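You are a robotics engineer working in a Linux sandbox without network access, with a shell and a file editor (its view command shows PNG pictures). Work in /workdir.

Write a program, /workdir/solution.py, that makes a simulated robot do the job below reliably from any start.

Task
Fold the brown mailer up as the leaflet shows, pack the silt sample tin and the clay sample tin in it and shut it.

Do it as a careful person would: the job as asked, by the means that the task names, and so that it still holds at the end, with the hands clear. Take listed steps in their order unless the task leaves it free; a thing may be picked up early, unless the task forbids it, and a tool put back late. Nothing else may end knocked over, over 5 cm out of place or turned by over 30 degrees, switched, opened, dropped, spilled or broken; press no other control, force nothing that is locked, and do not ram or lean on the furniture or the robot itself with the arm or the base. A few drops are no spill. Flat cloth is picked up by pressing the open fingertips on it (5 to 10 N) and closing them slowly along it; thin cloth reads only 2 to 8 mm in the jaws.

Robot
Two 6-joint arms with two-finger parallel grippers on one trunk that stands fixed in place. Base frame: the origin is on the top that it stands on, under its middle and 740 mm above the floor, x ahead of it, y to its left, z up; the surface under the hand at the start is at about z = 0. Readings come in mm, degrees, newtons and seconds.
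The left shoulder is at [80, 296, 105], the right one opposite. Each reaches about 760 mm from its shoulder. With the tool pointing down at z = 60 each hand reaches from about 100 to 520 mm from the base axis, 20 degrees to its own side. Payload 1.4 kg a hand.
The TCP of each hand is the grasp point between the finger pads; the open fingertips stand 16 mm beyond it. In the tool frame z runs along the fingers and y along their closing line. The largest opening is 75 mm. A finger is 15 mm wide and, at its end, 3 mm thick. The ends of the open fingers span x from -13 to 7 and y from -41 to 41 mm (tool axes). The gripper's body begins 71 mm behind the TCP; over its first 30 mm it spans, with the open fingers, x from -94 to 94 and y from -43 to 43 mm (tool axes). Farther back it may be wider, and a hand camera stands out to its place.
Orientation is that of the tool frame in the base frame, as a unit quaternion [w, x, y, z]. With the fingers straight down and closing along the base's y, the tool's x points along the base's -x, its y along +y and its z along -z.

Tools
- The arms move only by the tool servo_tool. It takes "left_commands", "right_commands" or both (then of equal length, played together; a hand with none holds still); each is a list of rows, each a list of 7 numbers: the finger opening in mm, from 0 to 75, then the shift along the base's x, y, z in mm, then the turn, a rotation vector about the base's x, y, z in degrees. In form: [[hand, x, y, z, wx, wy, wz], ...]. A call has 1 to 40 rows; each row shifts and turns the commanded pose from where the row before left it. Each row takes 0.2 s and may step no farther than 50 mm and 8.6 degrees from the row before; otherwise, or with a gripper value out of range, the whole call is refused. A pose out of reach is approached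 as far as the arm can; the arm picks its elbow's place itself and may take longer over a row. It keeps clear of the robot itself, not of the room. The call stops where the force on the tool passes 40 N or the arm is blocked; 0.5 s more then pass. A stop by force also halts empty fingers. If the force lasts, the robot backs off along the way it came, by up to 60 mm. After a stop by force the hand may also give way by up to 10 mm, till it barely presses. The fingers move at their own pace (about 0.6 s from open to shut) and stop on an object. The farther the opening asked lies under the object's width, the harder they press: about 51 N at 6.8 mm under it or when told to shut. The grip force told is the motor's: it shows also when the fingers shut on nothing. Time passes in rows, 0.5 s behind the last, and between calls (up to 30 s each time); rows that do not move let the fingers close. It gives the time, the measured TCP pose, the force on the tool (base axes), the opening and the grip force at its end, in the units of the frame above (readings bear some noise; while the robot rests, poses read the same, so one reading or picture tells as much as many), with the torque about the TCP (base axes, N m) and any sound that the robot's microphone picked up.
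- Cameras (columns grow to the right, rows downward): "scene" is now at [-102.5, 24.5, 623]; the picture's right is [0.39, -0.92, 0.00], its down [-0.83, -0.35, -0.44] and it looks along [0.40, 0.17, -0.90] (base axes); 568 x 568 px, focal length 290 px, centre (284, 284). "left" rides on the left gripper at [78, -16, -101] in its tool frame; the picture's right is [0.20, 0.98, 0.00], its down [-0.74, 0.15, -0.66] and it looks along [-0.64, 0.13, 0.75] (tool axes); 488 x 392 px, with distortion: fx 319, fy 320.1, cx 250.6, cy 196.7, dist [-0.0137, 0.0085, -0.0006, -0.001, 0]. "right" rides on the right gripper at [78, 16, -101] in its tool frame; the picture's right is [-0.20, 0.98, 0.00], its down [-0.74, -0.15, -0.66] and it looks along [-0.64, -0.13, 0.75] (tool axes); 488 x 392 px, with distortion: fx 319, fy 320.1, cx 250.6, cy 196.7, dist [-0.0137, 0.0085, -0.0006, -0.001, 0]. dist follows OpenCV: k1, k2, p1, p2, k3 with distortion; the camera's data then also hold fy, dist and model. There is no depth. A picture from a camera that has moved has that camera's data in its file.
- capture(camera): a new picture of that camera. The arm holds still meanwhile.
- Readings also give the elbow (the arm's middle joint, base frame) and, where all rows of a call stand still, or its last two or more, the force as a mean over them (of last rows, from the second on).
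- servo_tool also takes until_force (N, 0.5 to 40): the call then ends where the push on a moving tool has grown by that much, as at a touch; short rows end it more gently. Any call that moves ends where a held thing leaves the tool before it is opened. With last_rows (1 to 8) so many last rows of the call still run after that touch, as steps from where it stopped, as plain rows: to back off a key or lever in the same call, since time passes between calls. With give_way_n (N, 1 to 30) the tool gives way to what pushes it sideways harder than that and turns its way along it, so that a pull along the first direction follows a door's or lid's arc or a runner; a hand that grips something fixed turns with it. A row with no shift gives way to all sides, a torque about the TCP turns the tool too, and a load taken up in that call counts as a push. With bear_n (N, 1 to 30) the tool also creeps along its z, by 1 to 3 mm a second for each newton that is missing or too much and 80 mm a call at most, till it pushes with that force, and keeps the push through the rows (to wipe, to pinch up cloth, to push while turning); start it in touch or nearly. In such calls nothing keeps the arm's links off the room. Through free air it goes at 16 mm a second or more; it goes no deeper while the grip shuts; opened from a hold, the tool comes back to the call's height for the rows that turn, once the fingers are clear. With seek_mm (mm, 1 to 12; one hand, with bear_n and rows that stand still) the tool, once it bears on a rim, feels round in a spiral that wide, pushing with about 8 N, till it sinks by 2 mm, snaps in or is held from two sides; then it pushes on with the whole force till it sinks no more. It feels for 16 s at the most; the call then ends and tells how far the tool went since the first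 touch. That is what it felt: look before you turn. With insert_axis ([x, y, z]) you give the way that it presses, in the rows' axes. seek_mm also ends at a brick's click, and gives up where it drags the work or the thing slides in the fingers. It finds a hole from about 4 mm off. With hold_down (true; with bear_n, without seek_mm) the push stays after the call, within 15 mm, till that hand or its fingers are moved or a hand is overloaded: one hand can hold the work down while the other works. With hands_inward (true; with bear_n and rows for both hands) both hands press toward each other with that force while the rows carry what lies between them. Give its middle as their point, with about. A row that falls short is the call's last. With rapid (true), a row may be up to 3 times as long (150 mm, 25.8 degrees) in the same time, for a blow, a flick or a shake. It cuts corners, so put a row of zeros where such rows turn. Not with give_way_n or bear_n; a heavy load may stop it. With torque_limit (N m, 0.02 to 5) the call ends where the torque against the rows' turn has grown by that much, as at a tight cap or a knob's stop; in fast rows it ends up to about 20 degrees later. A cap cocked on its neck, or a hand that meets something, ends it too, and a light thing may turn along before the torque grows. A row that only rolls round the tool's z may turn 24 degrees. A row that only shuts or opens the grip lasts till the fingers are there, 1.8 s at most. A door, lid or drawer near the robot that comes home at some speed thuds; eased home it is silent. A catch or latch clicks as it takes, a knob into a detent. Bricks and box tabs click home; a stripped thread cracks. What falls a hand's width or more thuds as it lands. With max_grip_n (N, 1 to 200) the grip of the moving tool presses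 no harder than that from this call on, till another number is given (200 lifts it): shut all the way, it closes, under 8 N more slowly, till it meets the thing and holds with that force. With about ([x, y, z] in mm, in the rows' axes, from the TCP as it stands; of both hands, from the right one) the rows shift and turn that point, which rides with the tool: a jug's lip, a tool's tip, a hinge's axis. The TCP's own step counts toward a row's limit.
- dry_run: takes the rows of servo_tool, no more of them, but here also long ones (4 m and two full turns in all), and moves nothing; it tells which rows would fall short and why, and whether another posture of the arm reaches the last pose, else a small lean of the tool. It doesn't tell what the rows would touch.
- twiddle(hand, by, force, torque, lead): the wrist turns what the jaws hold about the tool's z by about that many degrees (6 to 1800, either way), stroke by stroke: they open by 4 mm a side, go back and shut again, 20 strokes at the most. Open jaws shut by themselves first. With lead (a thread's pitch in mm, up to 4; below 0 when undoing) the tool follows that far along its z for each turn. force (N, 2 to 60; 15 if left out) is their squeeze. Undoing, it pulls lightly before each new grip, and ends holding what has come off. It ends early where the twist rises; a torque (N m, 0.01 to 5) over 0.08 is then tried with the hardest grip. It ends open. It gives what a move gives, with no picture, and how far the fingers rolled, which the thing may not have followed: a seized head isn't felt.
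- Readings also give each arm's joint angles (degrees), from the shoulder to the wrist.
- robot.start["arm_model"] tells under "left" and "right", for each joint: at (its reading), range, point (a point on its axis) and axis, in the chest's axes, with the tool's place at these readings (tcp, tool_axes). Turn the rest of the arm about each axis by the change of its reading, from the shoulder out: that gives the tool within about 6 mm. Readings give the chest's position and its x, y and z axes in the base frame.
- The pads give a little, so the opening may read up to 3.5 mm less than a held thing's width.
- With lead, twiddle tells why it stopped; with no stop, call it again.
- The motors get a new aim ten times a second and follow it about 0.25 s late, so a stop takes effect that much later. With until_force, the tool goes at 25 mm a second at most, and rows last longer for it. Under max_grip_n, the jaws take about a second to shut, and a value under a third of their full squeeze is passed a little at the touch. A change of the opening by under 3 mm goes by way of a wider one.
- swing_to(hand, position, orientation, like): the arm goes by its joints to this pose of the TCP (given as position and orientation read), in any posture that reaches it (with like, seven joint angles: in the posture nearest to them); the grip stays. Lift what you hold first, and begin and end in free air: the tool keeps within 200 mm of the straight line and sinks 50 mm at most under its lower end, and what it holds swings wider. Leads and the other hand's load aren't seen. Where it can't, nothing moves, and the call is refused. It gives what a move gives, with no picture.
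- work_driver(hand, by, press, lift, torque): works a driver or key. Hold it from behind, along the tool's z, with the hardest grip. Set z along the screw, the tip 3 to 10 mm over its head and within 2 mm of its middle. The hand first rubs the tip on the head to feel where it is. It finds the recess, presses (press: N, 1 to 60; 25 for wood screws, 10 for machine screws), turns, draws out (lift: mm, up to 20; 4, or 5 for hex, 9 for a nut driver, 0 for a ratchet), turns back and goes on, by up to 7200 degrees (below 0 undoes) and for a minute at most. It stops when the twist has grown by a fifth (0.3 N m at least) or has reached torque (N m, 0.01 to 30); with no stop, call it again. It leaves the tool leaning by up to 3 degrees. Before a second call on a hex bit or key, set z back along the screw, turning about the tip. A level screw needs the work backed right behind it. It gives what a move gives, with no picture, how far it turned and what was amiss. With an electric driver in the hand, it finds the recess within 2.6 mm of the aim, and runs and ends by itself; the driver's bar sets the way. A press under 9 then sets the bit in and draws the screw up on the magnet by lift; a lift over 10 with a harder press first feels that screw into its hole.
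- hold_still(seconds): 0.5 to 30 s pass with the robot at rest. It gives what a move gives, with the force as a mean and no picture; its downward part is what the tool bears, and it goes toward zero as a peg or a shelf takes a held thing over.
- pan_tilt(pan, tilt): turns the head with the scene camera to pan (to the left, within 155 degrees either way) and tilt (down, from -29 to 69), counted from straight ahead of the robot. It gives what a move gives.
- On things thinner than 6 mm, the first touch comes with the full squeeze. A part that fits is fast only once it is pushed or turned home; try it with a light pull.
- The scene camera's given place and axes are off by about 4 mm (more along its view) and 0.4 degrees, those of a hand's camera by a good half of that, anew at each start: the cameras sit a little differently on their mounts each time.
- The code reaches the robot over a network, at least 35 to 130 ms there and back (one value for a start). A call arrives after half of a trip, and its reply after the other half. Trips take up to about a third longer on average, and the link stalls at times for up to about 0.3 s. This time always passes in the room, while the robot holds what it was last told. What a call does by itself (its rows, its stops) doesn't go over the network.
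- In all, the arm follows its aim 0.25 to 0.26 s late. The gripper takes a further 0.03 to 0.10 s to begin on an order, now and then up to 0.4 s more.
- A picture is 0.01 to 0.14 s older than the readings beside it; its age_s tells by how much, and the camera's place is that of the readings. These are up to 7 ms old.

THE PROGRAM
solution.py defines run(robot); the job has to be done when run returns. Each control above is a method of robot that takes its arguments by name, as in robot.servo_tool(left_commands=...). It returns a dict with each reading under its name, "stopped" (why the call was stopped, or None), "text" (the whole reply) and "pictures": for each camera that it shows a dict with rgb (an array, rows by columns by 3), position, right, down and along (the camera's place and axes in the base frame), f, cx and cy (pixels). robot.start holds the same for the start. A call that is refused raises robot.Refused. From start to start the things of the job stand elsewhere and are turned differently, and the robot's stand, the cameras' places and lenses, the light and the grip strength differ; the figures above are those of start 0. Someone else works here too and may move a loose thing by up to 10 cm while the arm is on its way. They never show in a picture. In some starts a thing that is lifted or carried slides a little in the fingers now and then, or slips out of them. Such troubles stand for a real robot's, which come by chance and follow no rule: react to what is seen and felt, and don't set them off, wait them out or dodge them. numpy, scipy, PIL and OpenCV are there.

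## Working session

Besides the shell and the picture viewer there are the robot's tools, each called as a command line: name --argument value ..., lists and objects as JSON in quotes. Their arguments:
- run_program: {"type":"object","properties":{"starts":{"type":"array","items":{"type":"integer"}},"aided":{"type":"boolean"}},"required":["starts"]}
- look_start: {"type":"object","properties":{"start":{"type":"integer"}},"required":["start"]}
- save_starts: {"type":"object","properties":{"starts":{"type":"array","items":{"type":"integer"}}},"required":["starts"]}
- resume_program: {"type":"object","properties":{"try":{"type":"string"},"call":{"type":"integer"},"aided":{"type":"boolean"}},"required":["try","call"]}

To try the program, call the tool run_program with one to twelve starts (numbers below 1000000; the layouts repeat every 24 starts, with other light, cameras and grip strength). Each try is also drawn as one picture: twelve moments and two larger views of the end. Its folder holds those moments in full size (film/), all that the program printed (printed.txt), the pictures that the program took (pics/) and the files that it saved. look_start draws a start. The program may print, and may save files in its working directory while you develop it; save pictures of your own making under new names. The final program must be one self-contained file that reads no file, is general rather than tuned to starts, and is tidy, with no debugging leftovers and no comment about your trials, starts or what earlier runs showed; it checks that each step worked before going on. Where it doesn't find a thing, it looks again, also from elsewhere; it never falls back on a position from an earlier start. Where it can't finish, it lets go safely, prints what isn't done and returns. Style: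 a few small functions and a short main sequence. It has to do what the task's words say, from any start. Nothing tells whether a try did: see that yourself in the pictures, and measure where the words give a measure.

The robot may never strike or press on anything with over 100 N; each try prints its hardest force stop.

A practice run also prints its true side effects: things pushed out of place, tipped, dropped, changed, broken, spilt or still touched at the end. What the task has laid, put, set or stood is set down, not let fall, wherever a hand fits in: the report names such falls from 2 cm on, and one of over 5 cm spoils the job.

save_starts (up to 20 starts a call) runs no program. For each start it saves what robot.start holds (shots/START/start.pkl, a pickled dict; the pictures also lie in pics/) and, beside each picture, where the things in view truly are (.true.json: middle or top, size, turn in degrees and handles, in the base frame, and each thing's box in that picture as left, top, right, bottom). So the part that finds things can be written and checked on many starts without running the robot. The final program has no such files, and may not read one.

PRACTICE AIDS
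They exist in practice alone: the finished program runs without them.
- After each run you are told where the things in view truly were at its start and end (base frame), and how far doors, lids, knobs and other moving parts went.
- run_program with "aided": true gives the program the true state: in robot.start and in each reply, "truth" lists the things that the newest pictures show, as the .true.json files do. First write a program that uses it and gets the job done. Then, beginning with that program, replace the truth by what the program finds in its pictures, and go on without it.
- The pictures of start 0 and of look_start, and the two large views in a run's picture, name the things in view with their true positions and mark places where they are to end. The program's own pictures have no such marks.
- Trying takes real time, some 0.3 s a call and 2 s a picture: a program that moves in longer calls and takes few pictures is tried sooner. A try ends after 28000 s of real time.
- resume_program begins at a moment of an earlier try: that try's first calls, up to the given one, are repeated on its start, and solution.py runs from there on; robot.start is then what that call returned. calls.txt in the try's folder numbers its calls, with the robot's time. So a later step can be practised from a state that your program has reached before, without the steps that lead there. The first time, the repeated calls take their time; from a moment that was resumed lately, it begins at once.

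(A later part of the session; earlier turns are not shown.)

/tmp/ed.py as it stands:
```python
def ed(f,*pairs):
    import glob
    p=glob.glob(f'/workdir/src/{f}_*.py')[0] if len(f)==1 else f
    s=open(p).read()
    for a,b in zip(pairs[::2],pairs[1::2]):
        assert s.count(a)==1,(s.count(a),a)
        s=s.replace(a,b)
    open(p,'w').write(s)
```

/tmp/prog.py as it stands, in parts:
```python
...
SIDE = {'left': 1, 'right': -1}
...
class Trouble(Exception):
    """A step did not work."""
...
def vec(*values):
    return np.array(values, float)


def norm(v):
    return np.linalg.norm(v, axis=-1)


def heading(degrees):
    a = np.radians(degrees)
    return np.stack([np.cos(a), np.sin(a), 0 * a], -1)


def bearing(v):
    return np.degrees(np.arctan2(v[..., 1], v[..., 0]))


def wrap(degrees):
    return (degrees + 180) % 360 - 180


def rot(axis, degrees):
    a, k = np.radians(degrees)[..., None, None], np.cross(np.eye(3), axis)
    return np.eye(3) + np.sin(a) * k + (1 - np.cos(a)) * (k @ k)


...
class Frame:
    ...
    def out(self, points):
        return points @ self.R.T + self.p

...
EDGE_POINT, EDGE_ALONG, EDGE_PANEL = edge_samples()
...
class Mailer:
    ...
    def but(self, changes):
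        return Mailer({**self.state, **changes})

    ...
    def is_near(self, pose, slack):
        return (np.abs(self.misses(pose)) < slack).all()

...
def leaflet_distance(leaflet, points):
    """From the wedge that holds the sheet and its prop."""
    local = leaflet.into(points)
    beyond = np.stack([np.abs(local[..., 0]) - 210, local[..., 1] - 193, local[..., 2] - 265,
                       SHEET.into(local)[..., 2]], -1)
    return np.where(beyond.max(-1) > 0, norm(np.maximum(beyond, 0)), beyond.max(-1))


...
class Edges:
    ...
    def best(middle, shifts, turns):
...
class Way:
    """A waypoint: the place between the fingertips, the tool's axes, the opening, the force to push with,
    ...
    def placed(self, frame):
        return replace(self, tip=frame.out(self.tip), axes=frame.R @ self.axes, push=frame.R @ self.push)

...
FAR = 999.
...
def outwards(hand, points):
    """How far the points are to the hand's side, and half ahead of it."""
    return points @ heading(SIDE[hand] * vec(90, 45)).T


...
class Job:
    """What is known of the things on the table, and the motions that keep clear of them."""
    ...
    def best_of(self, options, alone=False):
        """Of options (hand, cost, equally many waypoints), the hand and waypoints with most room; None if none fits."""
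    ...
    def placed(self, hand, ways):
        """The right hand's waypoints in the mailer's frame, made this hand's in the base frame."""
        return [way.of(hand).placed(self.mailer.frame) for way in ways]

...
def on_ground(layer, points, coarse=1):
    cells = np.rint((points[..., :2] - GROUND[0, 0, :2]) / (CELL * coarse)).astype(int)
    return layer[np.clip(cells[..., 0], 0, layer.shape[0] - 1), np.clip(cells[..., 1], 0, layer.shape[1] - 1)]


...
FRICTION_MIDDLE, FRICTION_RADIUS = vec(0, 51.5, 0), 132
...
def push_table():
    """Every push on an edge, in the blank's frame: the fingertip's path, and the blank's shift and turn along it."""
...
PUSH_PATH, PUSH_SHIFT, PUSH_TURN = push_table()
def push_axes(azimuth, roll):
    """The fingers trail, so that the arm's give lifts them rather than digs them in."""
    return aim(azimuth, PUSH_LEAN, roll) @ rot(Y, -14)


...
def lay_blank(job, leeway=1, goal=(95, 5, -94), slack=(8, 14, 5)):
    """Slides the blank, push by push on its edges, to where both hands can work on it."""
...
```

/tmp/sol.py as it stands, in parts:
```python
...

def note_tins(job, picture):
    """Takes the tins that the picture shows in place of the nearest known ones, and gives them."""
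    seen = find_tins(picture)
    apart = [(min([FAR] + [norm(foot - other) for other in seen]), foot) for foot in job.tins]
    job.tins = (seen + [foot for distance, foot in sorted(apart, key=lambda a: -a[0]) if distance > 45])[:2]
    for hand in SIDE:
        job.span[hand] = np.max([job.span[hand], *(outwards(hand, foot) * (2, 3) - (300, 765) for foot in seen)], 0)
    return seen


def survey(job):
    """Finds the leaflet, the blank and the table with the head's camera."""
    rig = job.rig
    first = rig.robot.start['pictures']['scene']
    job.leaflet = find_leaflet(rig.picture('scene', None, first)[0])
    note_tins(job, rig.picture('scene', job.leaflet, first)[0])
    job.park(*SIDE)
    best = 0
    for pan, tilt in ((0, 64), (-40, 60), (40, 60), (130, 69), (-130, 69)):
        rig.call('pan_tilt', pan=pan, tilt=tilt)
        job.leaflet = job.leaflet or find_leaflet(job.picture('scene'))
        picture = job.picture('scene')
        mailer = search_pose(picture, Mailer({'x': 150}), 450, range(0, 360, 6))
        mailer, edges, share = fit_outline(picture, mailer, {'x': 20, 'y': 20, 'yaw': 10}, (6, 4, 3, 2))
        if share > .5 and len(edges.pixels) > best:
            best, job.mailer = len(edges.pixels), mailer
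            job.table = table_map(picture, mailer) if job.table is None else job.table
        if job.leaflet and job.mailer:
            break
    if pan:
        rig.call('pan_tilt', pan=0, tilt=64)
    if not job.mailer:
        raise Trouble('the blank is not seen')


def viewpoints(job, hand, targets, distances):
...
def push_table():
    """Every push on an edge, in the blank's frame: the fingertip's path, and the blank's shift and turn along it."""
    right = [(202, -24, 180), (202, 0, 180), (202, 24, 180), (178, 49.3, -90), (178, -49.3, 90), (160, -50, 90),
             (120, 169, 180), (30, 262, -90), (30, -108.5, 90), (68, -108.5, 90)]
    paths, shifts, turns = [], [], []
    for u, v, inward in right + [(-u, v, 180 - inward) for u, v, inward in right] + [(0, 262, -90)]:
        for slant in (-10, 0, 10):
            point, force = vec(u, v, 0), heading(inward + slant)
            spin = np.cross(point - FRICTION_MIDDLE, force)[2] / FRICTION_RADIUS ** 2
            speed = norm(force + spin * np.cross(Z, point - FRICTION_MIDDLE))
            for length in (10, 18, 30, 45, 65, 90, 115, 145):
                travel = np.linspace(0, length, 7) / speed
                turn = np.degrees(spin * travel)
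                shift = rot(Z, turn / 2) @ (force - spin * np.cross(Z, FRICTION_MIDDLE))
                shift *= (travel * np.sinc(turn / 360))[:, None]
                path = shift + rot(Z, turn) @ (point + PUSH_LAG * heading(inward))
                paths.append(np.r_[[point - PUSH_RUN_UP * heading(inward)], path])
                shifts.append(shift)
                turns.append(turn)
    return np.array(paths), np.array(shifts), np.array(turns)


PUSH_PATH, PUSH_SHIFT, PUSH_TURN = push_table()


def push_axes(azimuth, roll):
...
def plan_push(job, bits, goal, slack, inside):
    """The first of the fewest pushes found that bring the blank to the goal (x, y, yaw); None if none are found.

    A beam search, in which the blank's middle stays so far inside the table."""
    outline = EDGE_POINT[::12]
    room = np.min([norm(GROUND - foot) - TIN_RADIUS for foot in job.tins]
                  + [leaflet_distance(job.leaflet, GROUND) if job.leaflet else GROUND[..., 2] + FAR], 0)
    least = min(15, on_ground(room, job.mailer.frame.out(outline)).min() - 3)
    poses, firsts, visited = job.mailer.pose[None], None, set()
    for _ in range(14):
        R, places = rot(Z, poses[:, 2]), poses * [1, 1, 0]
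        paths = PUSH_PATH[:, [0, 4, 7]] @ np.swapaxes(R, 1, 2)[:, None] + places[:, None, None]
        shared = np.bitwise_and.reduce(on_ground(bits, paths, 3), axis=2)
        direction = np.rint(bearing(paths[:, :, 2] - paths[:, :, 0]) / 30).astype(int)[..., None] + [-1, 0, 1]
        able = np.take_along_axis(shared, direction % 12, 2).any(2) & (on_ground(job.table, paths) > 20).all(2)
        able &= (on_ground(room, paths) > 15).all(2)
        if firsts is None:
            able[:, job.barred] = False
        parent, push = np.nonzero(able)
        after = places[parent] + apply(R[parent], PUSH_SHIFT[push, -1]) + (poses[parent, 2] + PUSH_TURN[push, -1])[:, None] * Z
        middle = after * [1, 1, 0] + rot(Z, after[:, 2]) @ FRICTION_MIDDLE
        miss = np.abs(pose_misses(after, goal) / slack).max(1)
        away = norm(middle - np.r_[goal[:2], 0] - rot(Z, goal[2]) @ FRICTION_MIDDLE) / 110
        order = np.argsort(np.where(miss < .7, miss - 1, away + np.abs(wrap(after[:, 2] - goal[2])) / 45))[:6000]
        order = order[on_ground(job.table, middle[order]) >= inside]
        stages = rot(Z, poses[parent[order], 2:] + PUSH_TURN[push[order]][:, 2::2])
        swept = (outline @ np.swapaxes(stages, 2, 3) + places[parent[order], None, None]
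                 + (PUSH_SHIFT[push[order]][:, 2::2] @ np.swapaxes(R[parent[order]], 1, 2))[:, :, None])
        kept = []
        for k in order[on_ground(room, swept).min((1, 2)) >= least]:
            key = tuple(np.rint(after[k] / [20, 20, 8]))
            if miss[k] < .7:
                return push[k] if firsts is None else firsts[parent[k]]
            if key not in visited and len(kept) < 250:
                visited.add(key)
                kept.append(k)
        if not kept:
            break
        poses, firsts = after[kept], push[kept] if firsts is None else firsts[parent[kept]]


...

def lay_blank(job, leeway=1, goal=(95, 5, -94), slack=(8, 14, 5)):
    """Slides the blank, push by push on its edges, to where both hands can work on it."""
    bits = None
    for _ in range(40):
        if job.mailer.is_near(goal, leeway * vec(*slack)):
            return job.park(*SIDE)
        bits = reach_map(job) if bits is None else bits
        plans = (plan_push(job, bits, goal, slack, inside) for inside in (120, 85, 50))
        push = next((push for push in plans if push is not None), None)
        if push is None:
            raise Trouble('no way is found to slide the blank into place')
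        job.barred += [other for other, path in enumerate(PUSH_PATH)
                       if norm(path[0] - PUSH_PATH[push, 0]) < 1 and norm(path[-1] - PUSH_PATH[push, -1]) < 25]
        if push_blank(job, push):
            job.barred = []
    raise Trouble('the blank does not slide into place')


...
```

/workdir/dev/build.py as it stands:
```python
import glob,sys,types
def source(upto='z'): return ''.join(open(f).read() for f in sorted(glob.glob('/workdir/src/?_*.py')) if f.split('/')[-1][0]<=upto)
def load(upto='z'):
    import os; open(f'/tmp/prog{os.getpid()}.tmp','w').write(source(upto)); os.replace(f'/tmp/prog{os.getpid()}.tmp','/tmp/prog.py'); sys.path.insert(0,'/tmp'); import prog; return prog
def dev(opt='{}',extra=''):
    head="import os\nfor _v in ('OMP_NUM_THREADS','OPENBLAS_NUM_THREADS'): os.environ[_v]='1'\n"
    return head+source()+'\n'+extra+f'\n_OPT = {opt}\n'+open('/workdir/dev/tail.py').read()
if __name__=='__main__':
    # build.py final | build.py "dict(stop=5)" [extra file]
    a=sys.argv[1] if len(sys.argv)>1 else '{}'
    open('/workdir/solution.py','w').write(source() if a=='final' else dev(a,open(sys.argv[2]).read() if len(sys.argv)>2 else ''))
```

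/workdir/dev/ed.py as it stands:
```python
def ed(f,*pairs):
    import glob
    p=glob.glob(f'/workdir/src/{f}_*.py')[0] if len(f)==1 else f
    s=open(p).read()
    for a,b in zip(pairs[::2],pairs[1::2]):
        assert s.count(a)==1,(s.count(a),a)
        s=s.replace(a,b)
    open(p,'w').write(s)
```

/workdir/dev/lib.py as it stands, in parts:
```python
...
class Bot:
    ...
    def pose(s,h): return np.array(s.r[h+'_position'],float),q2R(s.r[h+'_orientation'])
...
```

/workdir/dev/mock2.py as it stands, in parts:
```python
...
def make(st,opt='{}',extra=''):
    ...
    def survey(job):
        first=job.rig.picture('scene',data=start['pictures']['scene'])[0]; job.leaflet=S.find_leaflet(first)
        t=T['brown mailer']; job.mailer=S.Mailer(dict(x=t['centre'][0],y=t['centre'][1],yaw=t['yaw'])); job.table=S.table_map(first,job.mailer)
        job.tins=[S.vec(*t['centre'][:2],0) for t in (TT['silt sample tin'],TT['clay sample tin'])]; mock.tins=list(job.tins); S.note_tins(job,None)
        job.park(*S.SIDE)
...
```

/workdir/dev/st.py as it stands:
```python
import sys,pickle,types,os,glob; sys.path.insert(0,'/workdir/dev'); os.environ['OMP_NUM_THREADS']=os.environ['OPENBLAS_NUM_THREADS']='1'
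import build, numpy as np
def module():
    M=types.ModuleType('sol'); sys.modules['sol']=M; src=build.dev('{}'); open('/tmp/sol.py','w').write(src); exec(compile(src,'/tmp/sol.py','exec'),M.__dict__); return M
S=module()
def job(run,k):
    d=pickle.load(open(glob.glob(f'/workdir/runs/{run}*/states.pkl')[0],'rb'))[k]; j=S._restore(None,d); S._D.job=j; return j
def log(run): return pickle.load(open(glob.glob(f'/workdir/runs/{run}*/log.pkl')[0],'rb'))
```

```bash
cd /workdir/dev; python3 - <<'E'
from ed import ed
ed('f','''    right = [(202, -24, 180), (202, 0, 180), (202, 24, 180), (178, 49.3, -90), (178, -49.3, 90), (160, -50, 90),
             (120, 169, 180), (30, 262, -90), (30, -108.5, 90), (68, -108.5, 90)]''','''    right = [(202, -24, 180), (202, 0, 180), (202, 24, 180), (178, 49.3, -90), (178, -49.3, 90), (160, 50, -90),
             (160, -50, 90), (133, 77, 180), (133, -77, 180), (114, 143, 146), (120, 169, 180), (102, 194, -114),
             (30, 262, -90), (30, -108.5, 90), (68, -108.5, 90)]''','for length in (10, 18, 30, 45, 65, 90, 115, 145):','for length in (14, 22, 32, 45, 65, 90, 115, 145):',
'''PUSH_PATH, PUSH_SHIFT, PUSH_TURN = push_table()
''','''PUSH_PATH, PUSH_SHIFT, PUSH_TURN = push_table()
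PUSH_COST = 1 + norm(PUSH_PATH[:, -1] - PUSH_PATH[:, 1]) / 60
''','''    """The first of the fewest pushes found that bring the blank to the goal (x, y, yaw); None if none are found.
''','''    """The first of the fewest and shortest pushes found that bring the blank to the goal (x, y, yaw); None if none are.
''','''    poses, firsts, visited = job.mailer.pose[None], None, set()
''','''    poses, costs, firsts, visited, best = job.mailer.pose[None], np.zeros(1), None, set(), (FAR, None)
''','''        away = norm(middle - np.r_[goal[:2], 0] - rot(Z, goal[2]) @ FRICTION_MIDDLE) / 110
        order = np.argsort(np.where(miss < .7, miss - 1, away + np.abs(wrap(after[:, 2] - goal[2])) / 45))[:6000]
        order = order[on_ground(job.table, middle[order]) >= inside]
''','''        away = norm(middle - np.r_[goal[:2], 0] - rot(Z, goal[2]) @ FRICTION_MIDDLE) / 35
        costs, firsts = costs[parent] + PUSH_COST[push], push if firsts is None else firsts[parent]
        totals = costs + np.where(miss < .7, 2 * miss, 2 + away + np.abs(wrap(after[:, 2] - goal[2])) / 10)
        order = np.flatnonzero((totals < best[0]) & (on_ground(job.table, middle) >= inside))
        order = order[np.argsort(totals[order])[:6000]]
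''','''                return push[k] if firsts is None else firsts[parent[k]]
            if key not in visited''','''                best = min(best, (totals[k], firsts[k]))
            elif key not in visited''','''        poses, firsts = after[kept], push[kept] if firsts is None else firsts[parent[kept]]
''','''        poses, costs, firsts = after[kept], costs[kept], firsts[kept]
    return best[1]
''','''def lay_blank(job, leeway=1, goal=(95, 5, -94), slack=(8, 14, 5)):
    """Slides the blank, push by push on its edges, to where both hands can work on it."""
    bits = None
    for _ in range(40):
        if job.mailer.is_near(goal, leeway * vec(*slack)):
''','''def lay_blank(job, leeway=1):
    """Slides the blank, push by push on its edges, to where both hands can work on it."""
    room = leaflet_distance(job.leaflet, np.array([(330, 70, 0), (330, -150, 0)])).min() if job.leaflet else FAR
    depth = np.clip(room - 50, 16, 30)
    goal, slack, bits = (87 + depth / 2, 4, -94.5), vec(depth / 2, 15, 5), None
    for count in range(40):
        if job.mailer.is_near(goal, max(leeway, .6 + count / 25) * slack):
''')
ed('f','''    for hand in SIDE:
        job.span[hand] = np.max([job.span[hand], *(outwards(hand, foot) * (2, 3) - (300, 765) for foot in seen)], 0)
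    return seen
''','''    widen_span(job, seen)
    return seen
''','''def note_tins(job, picture):''','''def widen_span(job, places):
    """Where things lie far out on the table, there is room beyond them."""
    for hand in SIDE:
        job.span[hand] = np.max([job.span[hand], *(outwards(hand, place) * (2, 3) - (300, 765) for place in places)], 0)


def note_tins(job, picture):''','''        raise Trouble('the blank is not seen')
''','''        raise Trouble('the blank is not seen')
    widen_span(job, job.mailer.frame.out(EDGE_POINT))
''')
ed('/workdir/dev/mock2.py','S.note_tins(job,None)','S.note_tins(job,None); S.widen_span(job,job.mailer.frame.out(S.EDGE_POINT))')
E
cat > pushsim2.py <<'E'
from st import *
import time
lay=S.lay_blank; rm=S.reach_map
for run in sys.argv[2:]:
    job_=job(run,4 if run[:3]>'086' else 3) if 0 else job(run,4); m0=job_.mailer; bits=rm(job_); S.reach_map=lambda j:bits; S.Job.park=lambda *a:None; out=[]; t0=time.time()
    for seed in range(int(sys.argv[1])):
        r=np.random.default_rng(seed); job_.mailer=m0; job_.barred=[]; n=[0,0]; T=[]
        def push(job,k):
            path,frame=S.PUSH_PATH[k],job.mailer.frame; along=S.heading(S.bearing(path[-1]-path[1]))
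            options=[(hand,abs(turn)/5,[S.Way(tip,S.push_axes(S.bearing(along)+turn,roll)).placed(frame) for tip in (path[0]+S.Z*45,path[0],path[4],path[-1],path[-1]+S.Z*45)]) for hand in S.SIDE for turn in range(-45,46,15) for roll in range(0,360,15)]
            if not job.best_of(options,alone=True): n[1]+=1; return False
            n[0]+=1; L=S.norm(path[-1]-path[1]); f=max(0,1+r.normal()*4/L)*(r.uniform(.3,1) if r.random()<.12 else 1); t=S.PUSH_TURN[k,-1]*f; dt=t*r.uniform(-.3,.15)+r.normal()*L/100
            pt=path[1]; sh=S.PUSH_SHIFT[k,-1]*f; sh=sh+S.rot(S.Z,t)@pt-S.rot(S.Z,t+dt)@pt+np.r_[r.normal(size=2)*L/30,0]; x,y,_=frame.out(sh)
            job.mailer=job.mailer.but(dict(x=x,y=y,yaw=S.wrap(job.mailer['yaw']+t+dt))); T.append((round(x),round(y),round(job.mailer['yaw']))); return True
        S.push_blank=push
        try: lay(job_); out.append(f'{n[0]}/{n[1]}')
        except S.Trouble as e: out.append(f'FAIL {str(e)[:6]} {n} {T[-3:]}')
    print(run,out,round(time.time()-t0),flush=True)
E
(python3 pushsim2.py 4 087_start73 087_start88 087_start74 087_start85 > /tmp/a.txt 2>&1 &); timeout 550 python3 pushsim2.py 6 087_start91 087_start76; cat /tmp/a.txt
```

```text
087_start91 ['11/0', '10/0', '9/0', '11/1', '6/0', '7/0'] 41
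087_start76 ['12/2', '8/0', '10/0', '11/0', '9/0', '16/0'] 54
087_start73 ['8/0', '9/0', '10/0', '10/2'] 31
087_start88 ['2/0', '2/0', '3/0', '3/0'] 4
087_start74 ['5/0', '3/0', '3/0', '3/0'] 6
```

```bash
cd /workdir; ls; wc -l src/*.py; cat /tmp/a.txt | tail -20; ls dev
```

```text
dev
pics
runs
shots
solution.py
src
start0
  206 src/a_geometry.py
  105 src/b_things.py
  260 src/c_vision.py
  215 src/d_rig.py
  211 src/e_room.py
  449 src/f_blank.py
  230 src/g_strokes.py
  327 src/h_steps.py
 2003 total
087_start73 ['8/0', '9/0', '10/0', '10/2'] 31
087_start88 ['2/0', '2/0', '3/0', '3/0'] 4
087_start74 ['5/0', '3/0', '3/0', '3/0'] 6
087_start85 ['14/0', '10/0', '12/3', '9/0'] 38
__pycache__
at.py
body.py
build.py
cal.py
cam.py
card.py
coll.pkl
coll.py
design.py
e1.py
ed.py
errfit.py
exp.py
flat.py
hist.py
jumps.py
kin.py
lands.pkl
lay24.py
leaf24.pkl
lib.py
mock.py
mock2.py
mont.py
off.py
probe_extra.py
pushfit.py
pushsim.py
pushsim2.py
s1.py
s10.py
s11.py
s12.py
s13.py
s14.py
s15.py
s2.py
s3.py
s4.py
s5.py
s6.py
s7.py
s8.py
s9.py
scan.py
short.py
st.py
states.py
t1.py
t2.py
t3.py
t4.py
t5.py
t6.py
t7.py
t8.py
t9.py
tail.py
th18.pkl
tinset.py
topc.py
topmap.py
view.py
```

```bash
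cd /workdir; cat src/e_room.py
```

```text
# ---------------------------------------------------------------- moving about

# Room to keep from the arm's own body, the other arm, the mailer, the table, the tins, the leaflet and the walls.
ROOM_IN_TRANSIT = vec(24, 18, 15, 20, 15, 25, 15)
HARDNESS = vec(2, 2, 1, 1, 1, 1, 2)
ROOM_AT_WORK = vec(6, 8, 3, 5, 8, 12, 3)
PARK, READY = vec(12, -15, 95, 72, 90, 0), vec(20, -28, 112, 70, 90, 0)
IS_FINGER = np.arange(len(BALL_LINK)) >= len(BALLS)
FAR = 999.


def ball_gaps(centres, others, radii):
    squares = (centres ** 2).sum(-1)[..., None] + (others ** 2).sum(-1)[..., None, :]
    return (np.sqrt(np.maximum(squares - 2 * centres @ np.swapaxes(others, -1, -2), 0)) - radii).min(-1)


def body_gaps(centres):
    inner = BALL_LINK <= 1
    near = np.minimum(ball_gaps(centres, centres[..., inner, :], BALL_RADIUS[inner]), ball_gaps(centres, PLATES, 44))
    return np.minimum(np.where(BALL_LINK >= 3, near, FAR), ball_gaps(centres, STAND[:, :3], STAND[:, 3]))


def outwards(hand, points):
    """How far the points are to the hand's side, and half ahead of it."""
    return points @ heading(SIDE[hand] * vec(90, 45)).T


def cheapest_path(nodes, intrusion, tests):
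    """From the first posture to the second; legs are tested as they come into question. Also its worst intrusion."""
    lengths = (np.abs(nodes[:, None] - nodes) * [8, 8, 6, 4, 4, 3]).max(2)
    costs, tested = lengths + 60, np.full(lengths.shape, np.nan)
    while True:
        spent = np.isfinite(tested).sum() > tests
        before, path = dijkstra(costs + spent * 1e6 * np.isnan(tested), indices=0, return_predecessors=True)[1], [1]
        while path[0]:
            path.insert(0, before[path[0]])
        untested = [(a, b) for a, b in zip(path, path[1:]) if np.isnan(tested[a, b])]
        if not untested:
            return tested[path[:-1], path[1:]].max(), nodes[path]
        for a, b in untested:
            tested[a, b] = intrusion(np.linspace(nodes[a], nodes[b], int(lengths[a, b] / 16) + 3)).max()
            costs[a, b] += 150 * tested[a, b]


class Job:
    """What is known of the things on the table, and the motions that keep clear of them."""

    def __init__(self, robot):
        self.rig = Rig(robot)
        self.mailer = self.leaflet = self.leaflet_home = self.table = None
        self.tins = []
        self.span = dict.fromkeys(SIDE, (505, 535))  # how far to each side, and half ahead of it, there is surely no wall
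        self.sightings, self.lies, self.barred = [], [], []
        self.clicks_before = {}
        self.random = np.random.default_rng(0)

    def gaps(self, hand, q, opening, alone=False):
        """The centres of the arm's balls, and how far each ball is from each kind of obstacle.

        Alone, the other arm counts as parked and the mailer as flat."""
        other = OTHER[hand], PARK if alone else self.rig.q(OTHER[hand]), self.rig.gap[OTHER[hand]]
        read, true = ball_centres(hand, q, opening), self.rig.centres(hand, q, opening)
        gaps = np.full((*true.shape[:-1], 7), FAR)
        gaps[..., 0] = np.minimum(body_gaps(read), body_gaps(true) + 5)
        gaps[..., 1] = np.minimum(ball_gaps(read, ball_centres(*other), BALL_RADIUS),
                                  ball_gaps(true, self.rig.centres(*other), BALL_RADIUS) + 5)
        if self.mailer and not alone:
            gaps[..., 2] = self.mailer.distance(true)
        gaps[..., 3] = true[..., 2]
        if self.tins:
            gaps[..., 4] = ball_gaps(true, np.array(self.tins) + Z * 8, TIN_RADIUS + 2)
        if self.leaflet:
            gaps[..., 5] = leaflet_distance(self.leaflet, true)
        gaps[..., 6] = (self.span[hand] - outwards(hand, true)).min(-1)
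        gaps[..., BALL_LINK == 0, :] = FAR
        return true, gaps - BALL_RADIUS[:, None]

    def ease(self, hand, tips, axes, opening=0, alone=False):
        """How much room the arm has to spare at these places; the fingers may touch what they work on."""
        q = self.rig.posture_for(hand, tips, axes)
        ease = 3 * spare(q) - 6
        reached = ease > 0
        if reached.any():
            gaps = self.gaps(hand, q[reached], opening, alone)[1] - ROOM_AT_WORK
            gaps[:, IS_FINGER, 2:5] = FAR
            ease[reached] = np.minimum(ease[reached], gaps.min((1, 2)))
        return ease

    def best_of(self, options, alone=False):
        """Of options (hand, cost, equally many waypoints), the hand and waypoints with most room; None if none fits."""
        scored = []
        for hand in {option[0] for option in options}:
            own = [option for option in options if option[0] == hand]
            tips, axes = (np.array([[getattr(way, part) for way in ways] for *_, ways in own]) for part in ('tip', 'axes'))
            ease = self.ease(hand, tips, axes, own[0][2][0].gap, alone).min(1)
            scored += [(min(room, 25) - cost, hand, ways) for room, (_, cost, ways) in zip(ease, own) if room > 0]
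        return max(scored, key=lambda s: s[0])[1:] if scored else None

    def vias(self, hand, start, goal, count):
        """Postures through which the arm might get round things."""
        vias = []
        for q in (start, goal):
            tool = tool_frame(hand, q)
            shifts = (Z * 45, Z * 100, tool.R[:, 2] * -60, *heading(np.arange(0, 360, 60)) * 90 + Z * 30)
            vias += [posture(hand, tool.p + shift, tool.R) for shift in shifts]
            vias += [np.r_[READY[:4], q[4:]]]
        for along in (0, .5, 1):
            q = start + along * (goal - start)
            vias += [q + (READY - q) * [0, back, back, back, 0, 0] for back in (.3, .6, 1)]
        q = start + self.random.uniform(-.5, 1.5, (count, 1)).clip(0, 1) * (goal - start)
        far = self.random.random((count, 1)) ** 2
        q += (READY - q) * far * self.random.random((count, 6))
        vias = np.r_[vias, q + self.random.normal(size=(count, 6)) * [18, 12, 12, 20, 20, 30] * (.3 + far)]
        limit = np.maximum(np.abs(tool_frame(hand, np.array([start, goal])).p).max(0) + 20, (400, 400, 380))
        return vias[(spare(vias) > 4) & (np.abs(tool_frame(hand, vias).p) < limit).all(1)]

    def route(self, hand, goal, opening, blocked):
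        """The postures of a short way to the goal that keeps clear of everything, and of the blocked postures."""
        start = self.rig.q(hand)
        end_centres, end_gaps = self.gaps(hand, np.array([start, goal]), opening)

        def intrusion(q):
            centres, gaps = self.gaps(hand, q, opening)
            away = norm(centres[:, None] - end_centres)[..., None]
            wanted = np.minimum(ROOM_IN_TRANSIT, (end_gaps - 1.5 + .15 * away).min(1))
            return np.max([((wanted - gaps) * HARDNESS).max((1, 2)), 5 * (min(4, spare(start), spare(goal)) - spare(q)),
                           *(16 - np.abs(q - other).max(1) for other in blocked)], 0).clip(0)
        worst, path = FAR, np.array([start, goal])
        for count in (40, 80, 160, 240, 320):
            near = self.random.choice(path, count // 2) + self.random.normal(0, 6, (count // 2, 6))
            vias = np.r_[path[1:-1], near, self.vias(hand, start, goal, count)]
            found = cheapest_path(np.r_[[start, goal], vias[intrusion(vias) < 3]], intrusion, 3 * count)
            worst, path = min((worst, path), found, key=lambda f: f[0])
            if worst < 3:
                break
        return path if worst < 12 else None

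    def travel(self, hand, goal, gap=None):
        gap = self.rig.gap[hand] if gap is None else gap
        opening, blocked = max(gap, self.rig.opening(hand)), []
        while spare(goal) > -2 and len(blocked) < 4:
            path = self.route(hand, goal, opening, blocked)
            if path is None:
                break
            rows = joint_rows(hand, path, gap, lambda q: self.gaps(hand, q, opening)[1][..., HARDNESS > 1].min((1, 2)) < 26)
            blocked.append(self.rig.first_blocked(hand, rows))
            if blocked[-1] is None:
                return self.rig.play({hand: rows})
        raise NoWay(f'no free way is found for the {hand} arm')

    def reach(self, hand, way):
        self.travel(hand, self.rig.posture_for(hand, way.tip, way.axes), way.gap)

    def park(self, *hands):
        for hand in hands:
            places = np.array([PARK, READY, READY + [-15, -12, 10, 0, 0, 0]])
            room = np.minimum(self.gaps(hand, places, 75)[1].min((1, 2)), 40)
            goal = places[room.argmax()]
            if np.abs(goal - self.rig.q(hand)).max() > 1:
                self.travel(hand, goal)
            self.rig.realign(hand)

    def picture(self, camera):
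        return self.rig.picture(camera, self.leaflet)[0]

    def look(self, **angles):
        """Finds where the mailer is now, and which of the given angles each named panel is at."""
        picture = self.picture('scene')

        def fitted(mailer):
            for name, tried in angles.items():
                mailer = search_angle(picture, mailer, name, tried)
            free = {'x': 10, 'y': 10, 'yaw': 5, **({'back': 4} if mailer['back'] > 10 else {})}
            return fit_outline(picture, mailer, free, (6, 4, 3, 2))
        mailer, _, share = fitted(self.mailer)
        if share < .7:
            other, _, other_share = fitted(search_pose(picture, self.mailer, 150, range(-40, 41, 5)))
            if other_share > share + .15 and agreement(picture, other)[0] > agreement(picture, mailer)[0]:
                mailer, share = other, other_share
        if share < .5:
            raise Trouble('the mailer is not made out')
        self.mailer = mailer if 'back' in angles else mailer.but({'back': self.mailer['back']})
        return share

    def placed(self, hand, ways):
        """The right hand's waypoints in the mailer's frame, made this hand's in the base frame."""
        return [way.of(hand).placed(self.mailer.frame) for way in ways]

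    def approach(self, hand, way):
        """Reaches a waypoint in the mailer's frame, and goes after the mailer if it is then seen elsewhere."""
        for _ in range(4):
            aimed, = self.placed(hand, [way])
            self.reach(hand, aimed)
            self.look()
            if norm(self.placed(hand, [way])[0].tip - aimed.tip) < 6:
                return
        raise Trouble('the mailer is not seen to stay in one place')

    def stroke(self, hand, ways, shift=0, **options):
        self.rig.follow(hand, [way.moved(shift) for way in self.placed(hand, ways)], **options)

    def lift(self, hand, height=45):
        here = self.rig.here(hand)
        self.rig.follow(hand, [here.moved(Z * 5, step=15), here.moved(Z * height, step=25)])

    def let_go(self, hand, gap=40):
        here = self.rig.here(hand)
        self.rig.follow(hand, [replace(here, step=15), replace(here, gap=gap, stay=.4),
                               here.moved(Z * 40 - here.axes[:, 2] * 30, gap=gap, step=15)])
```

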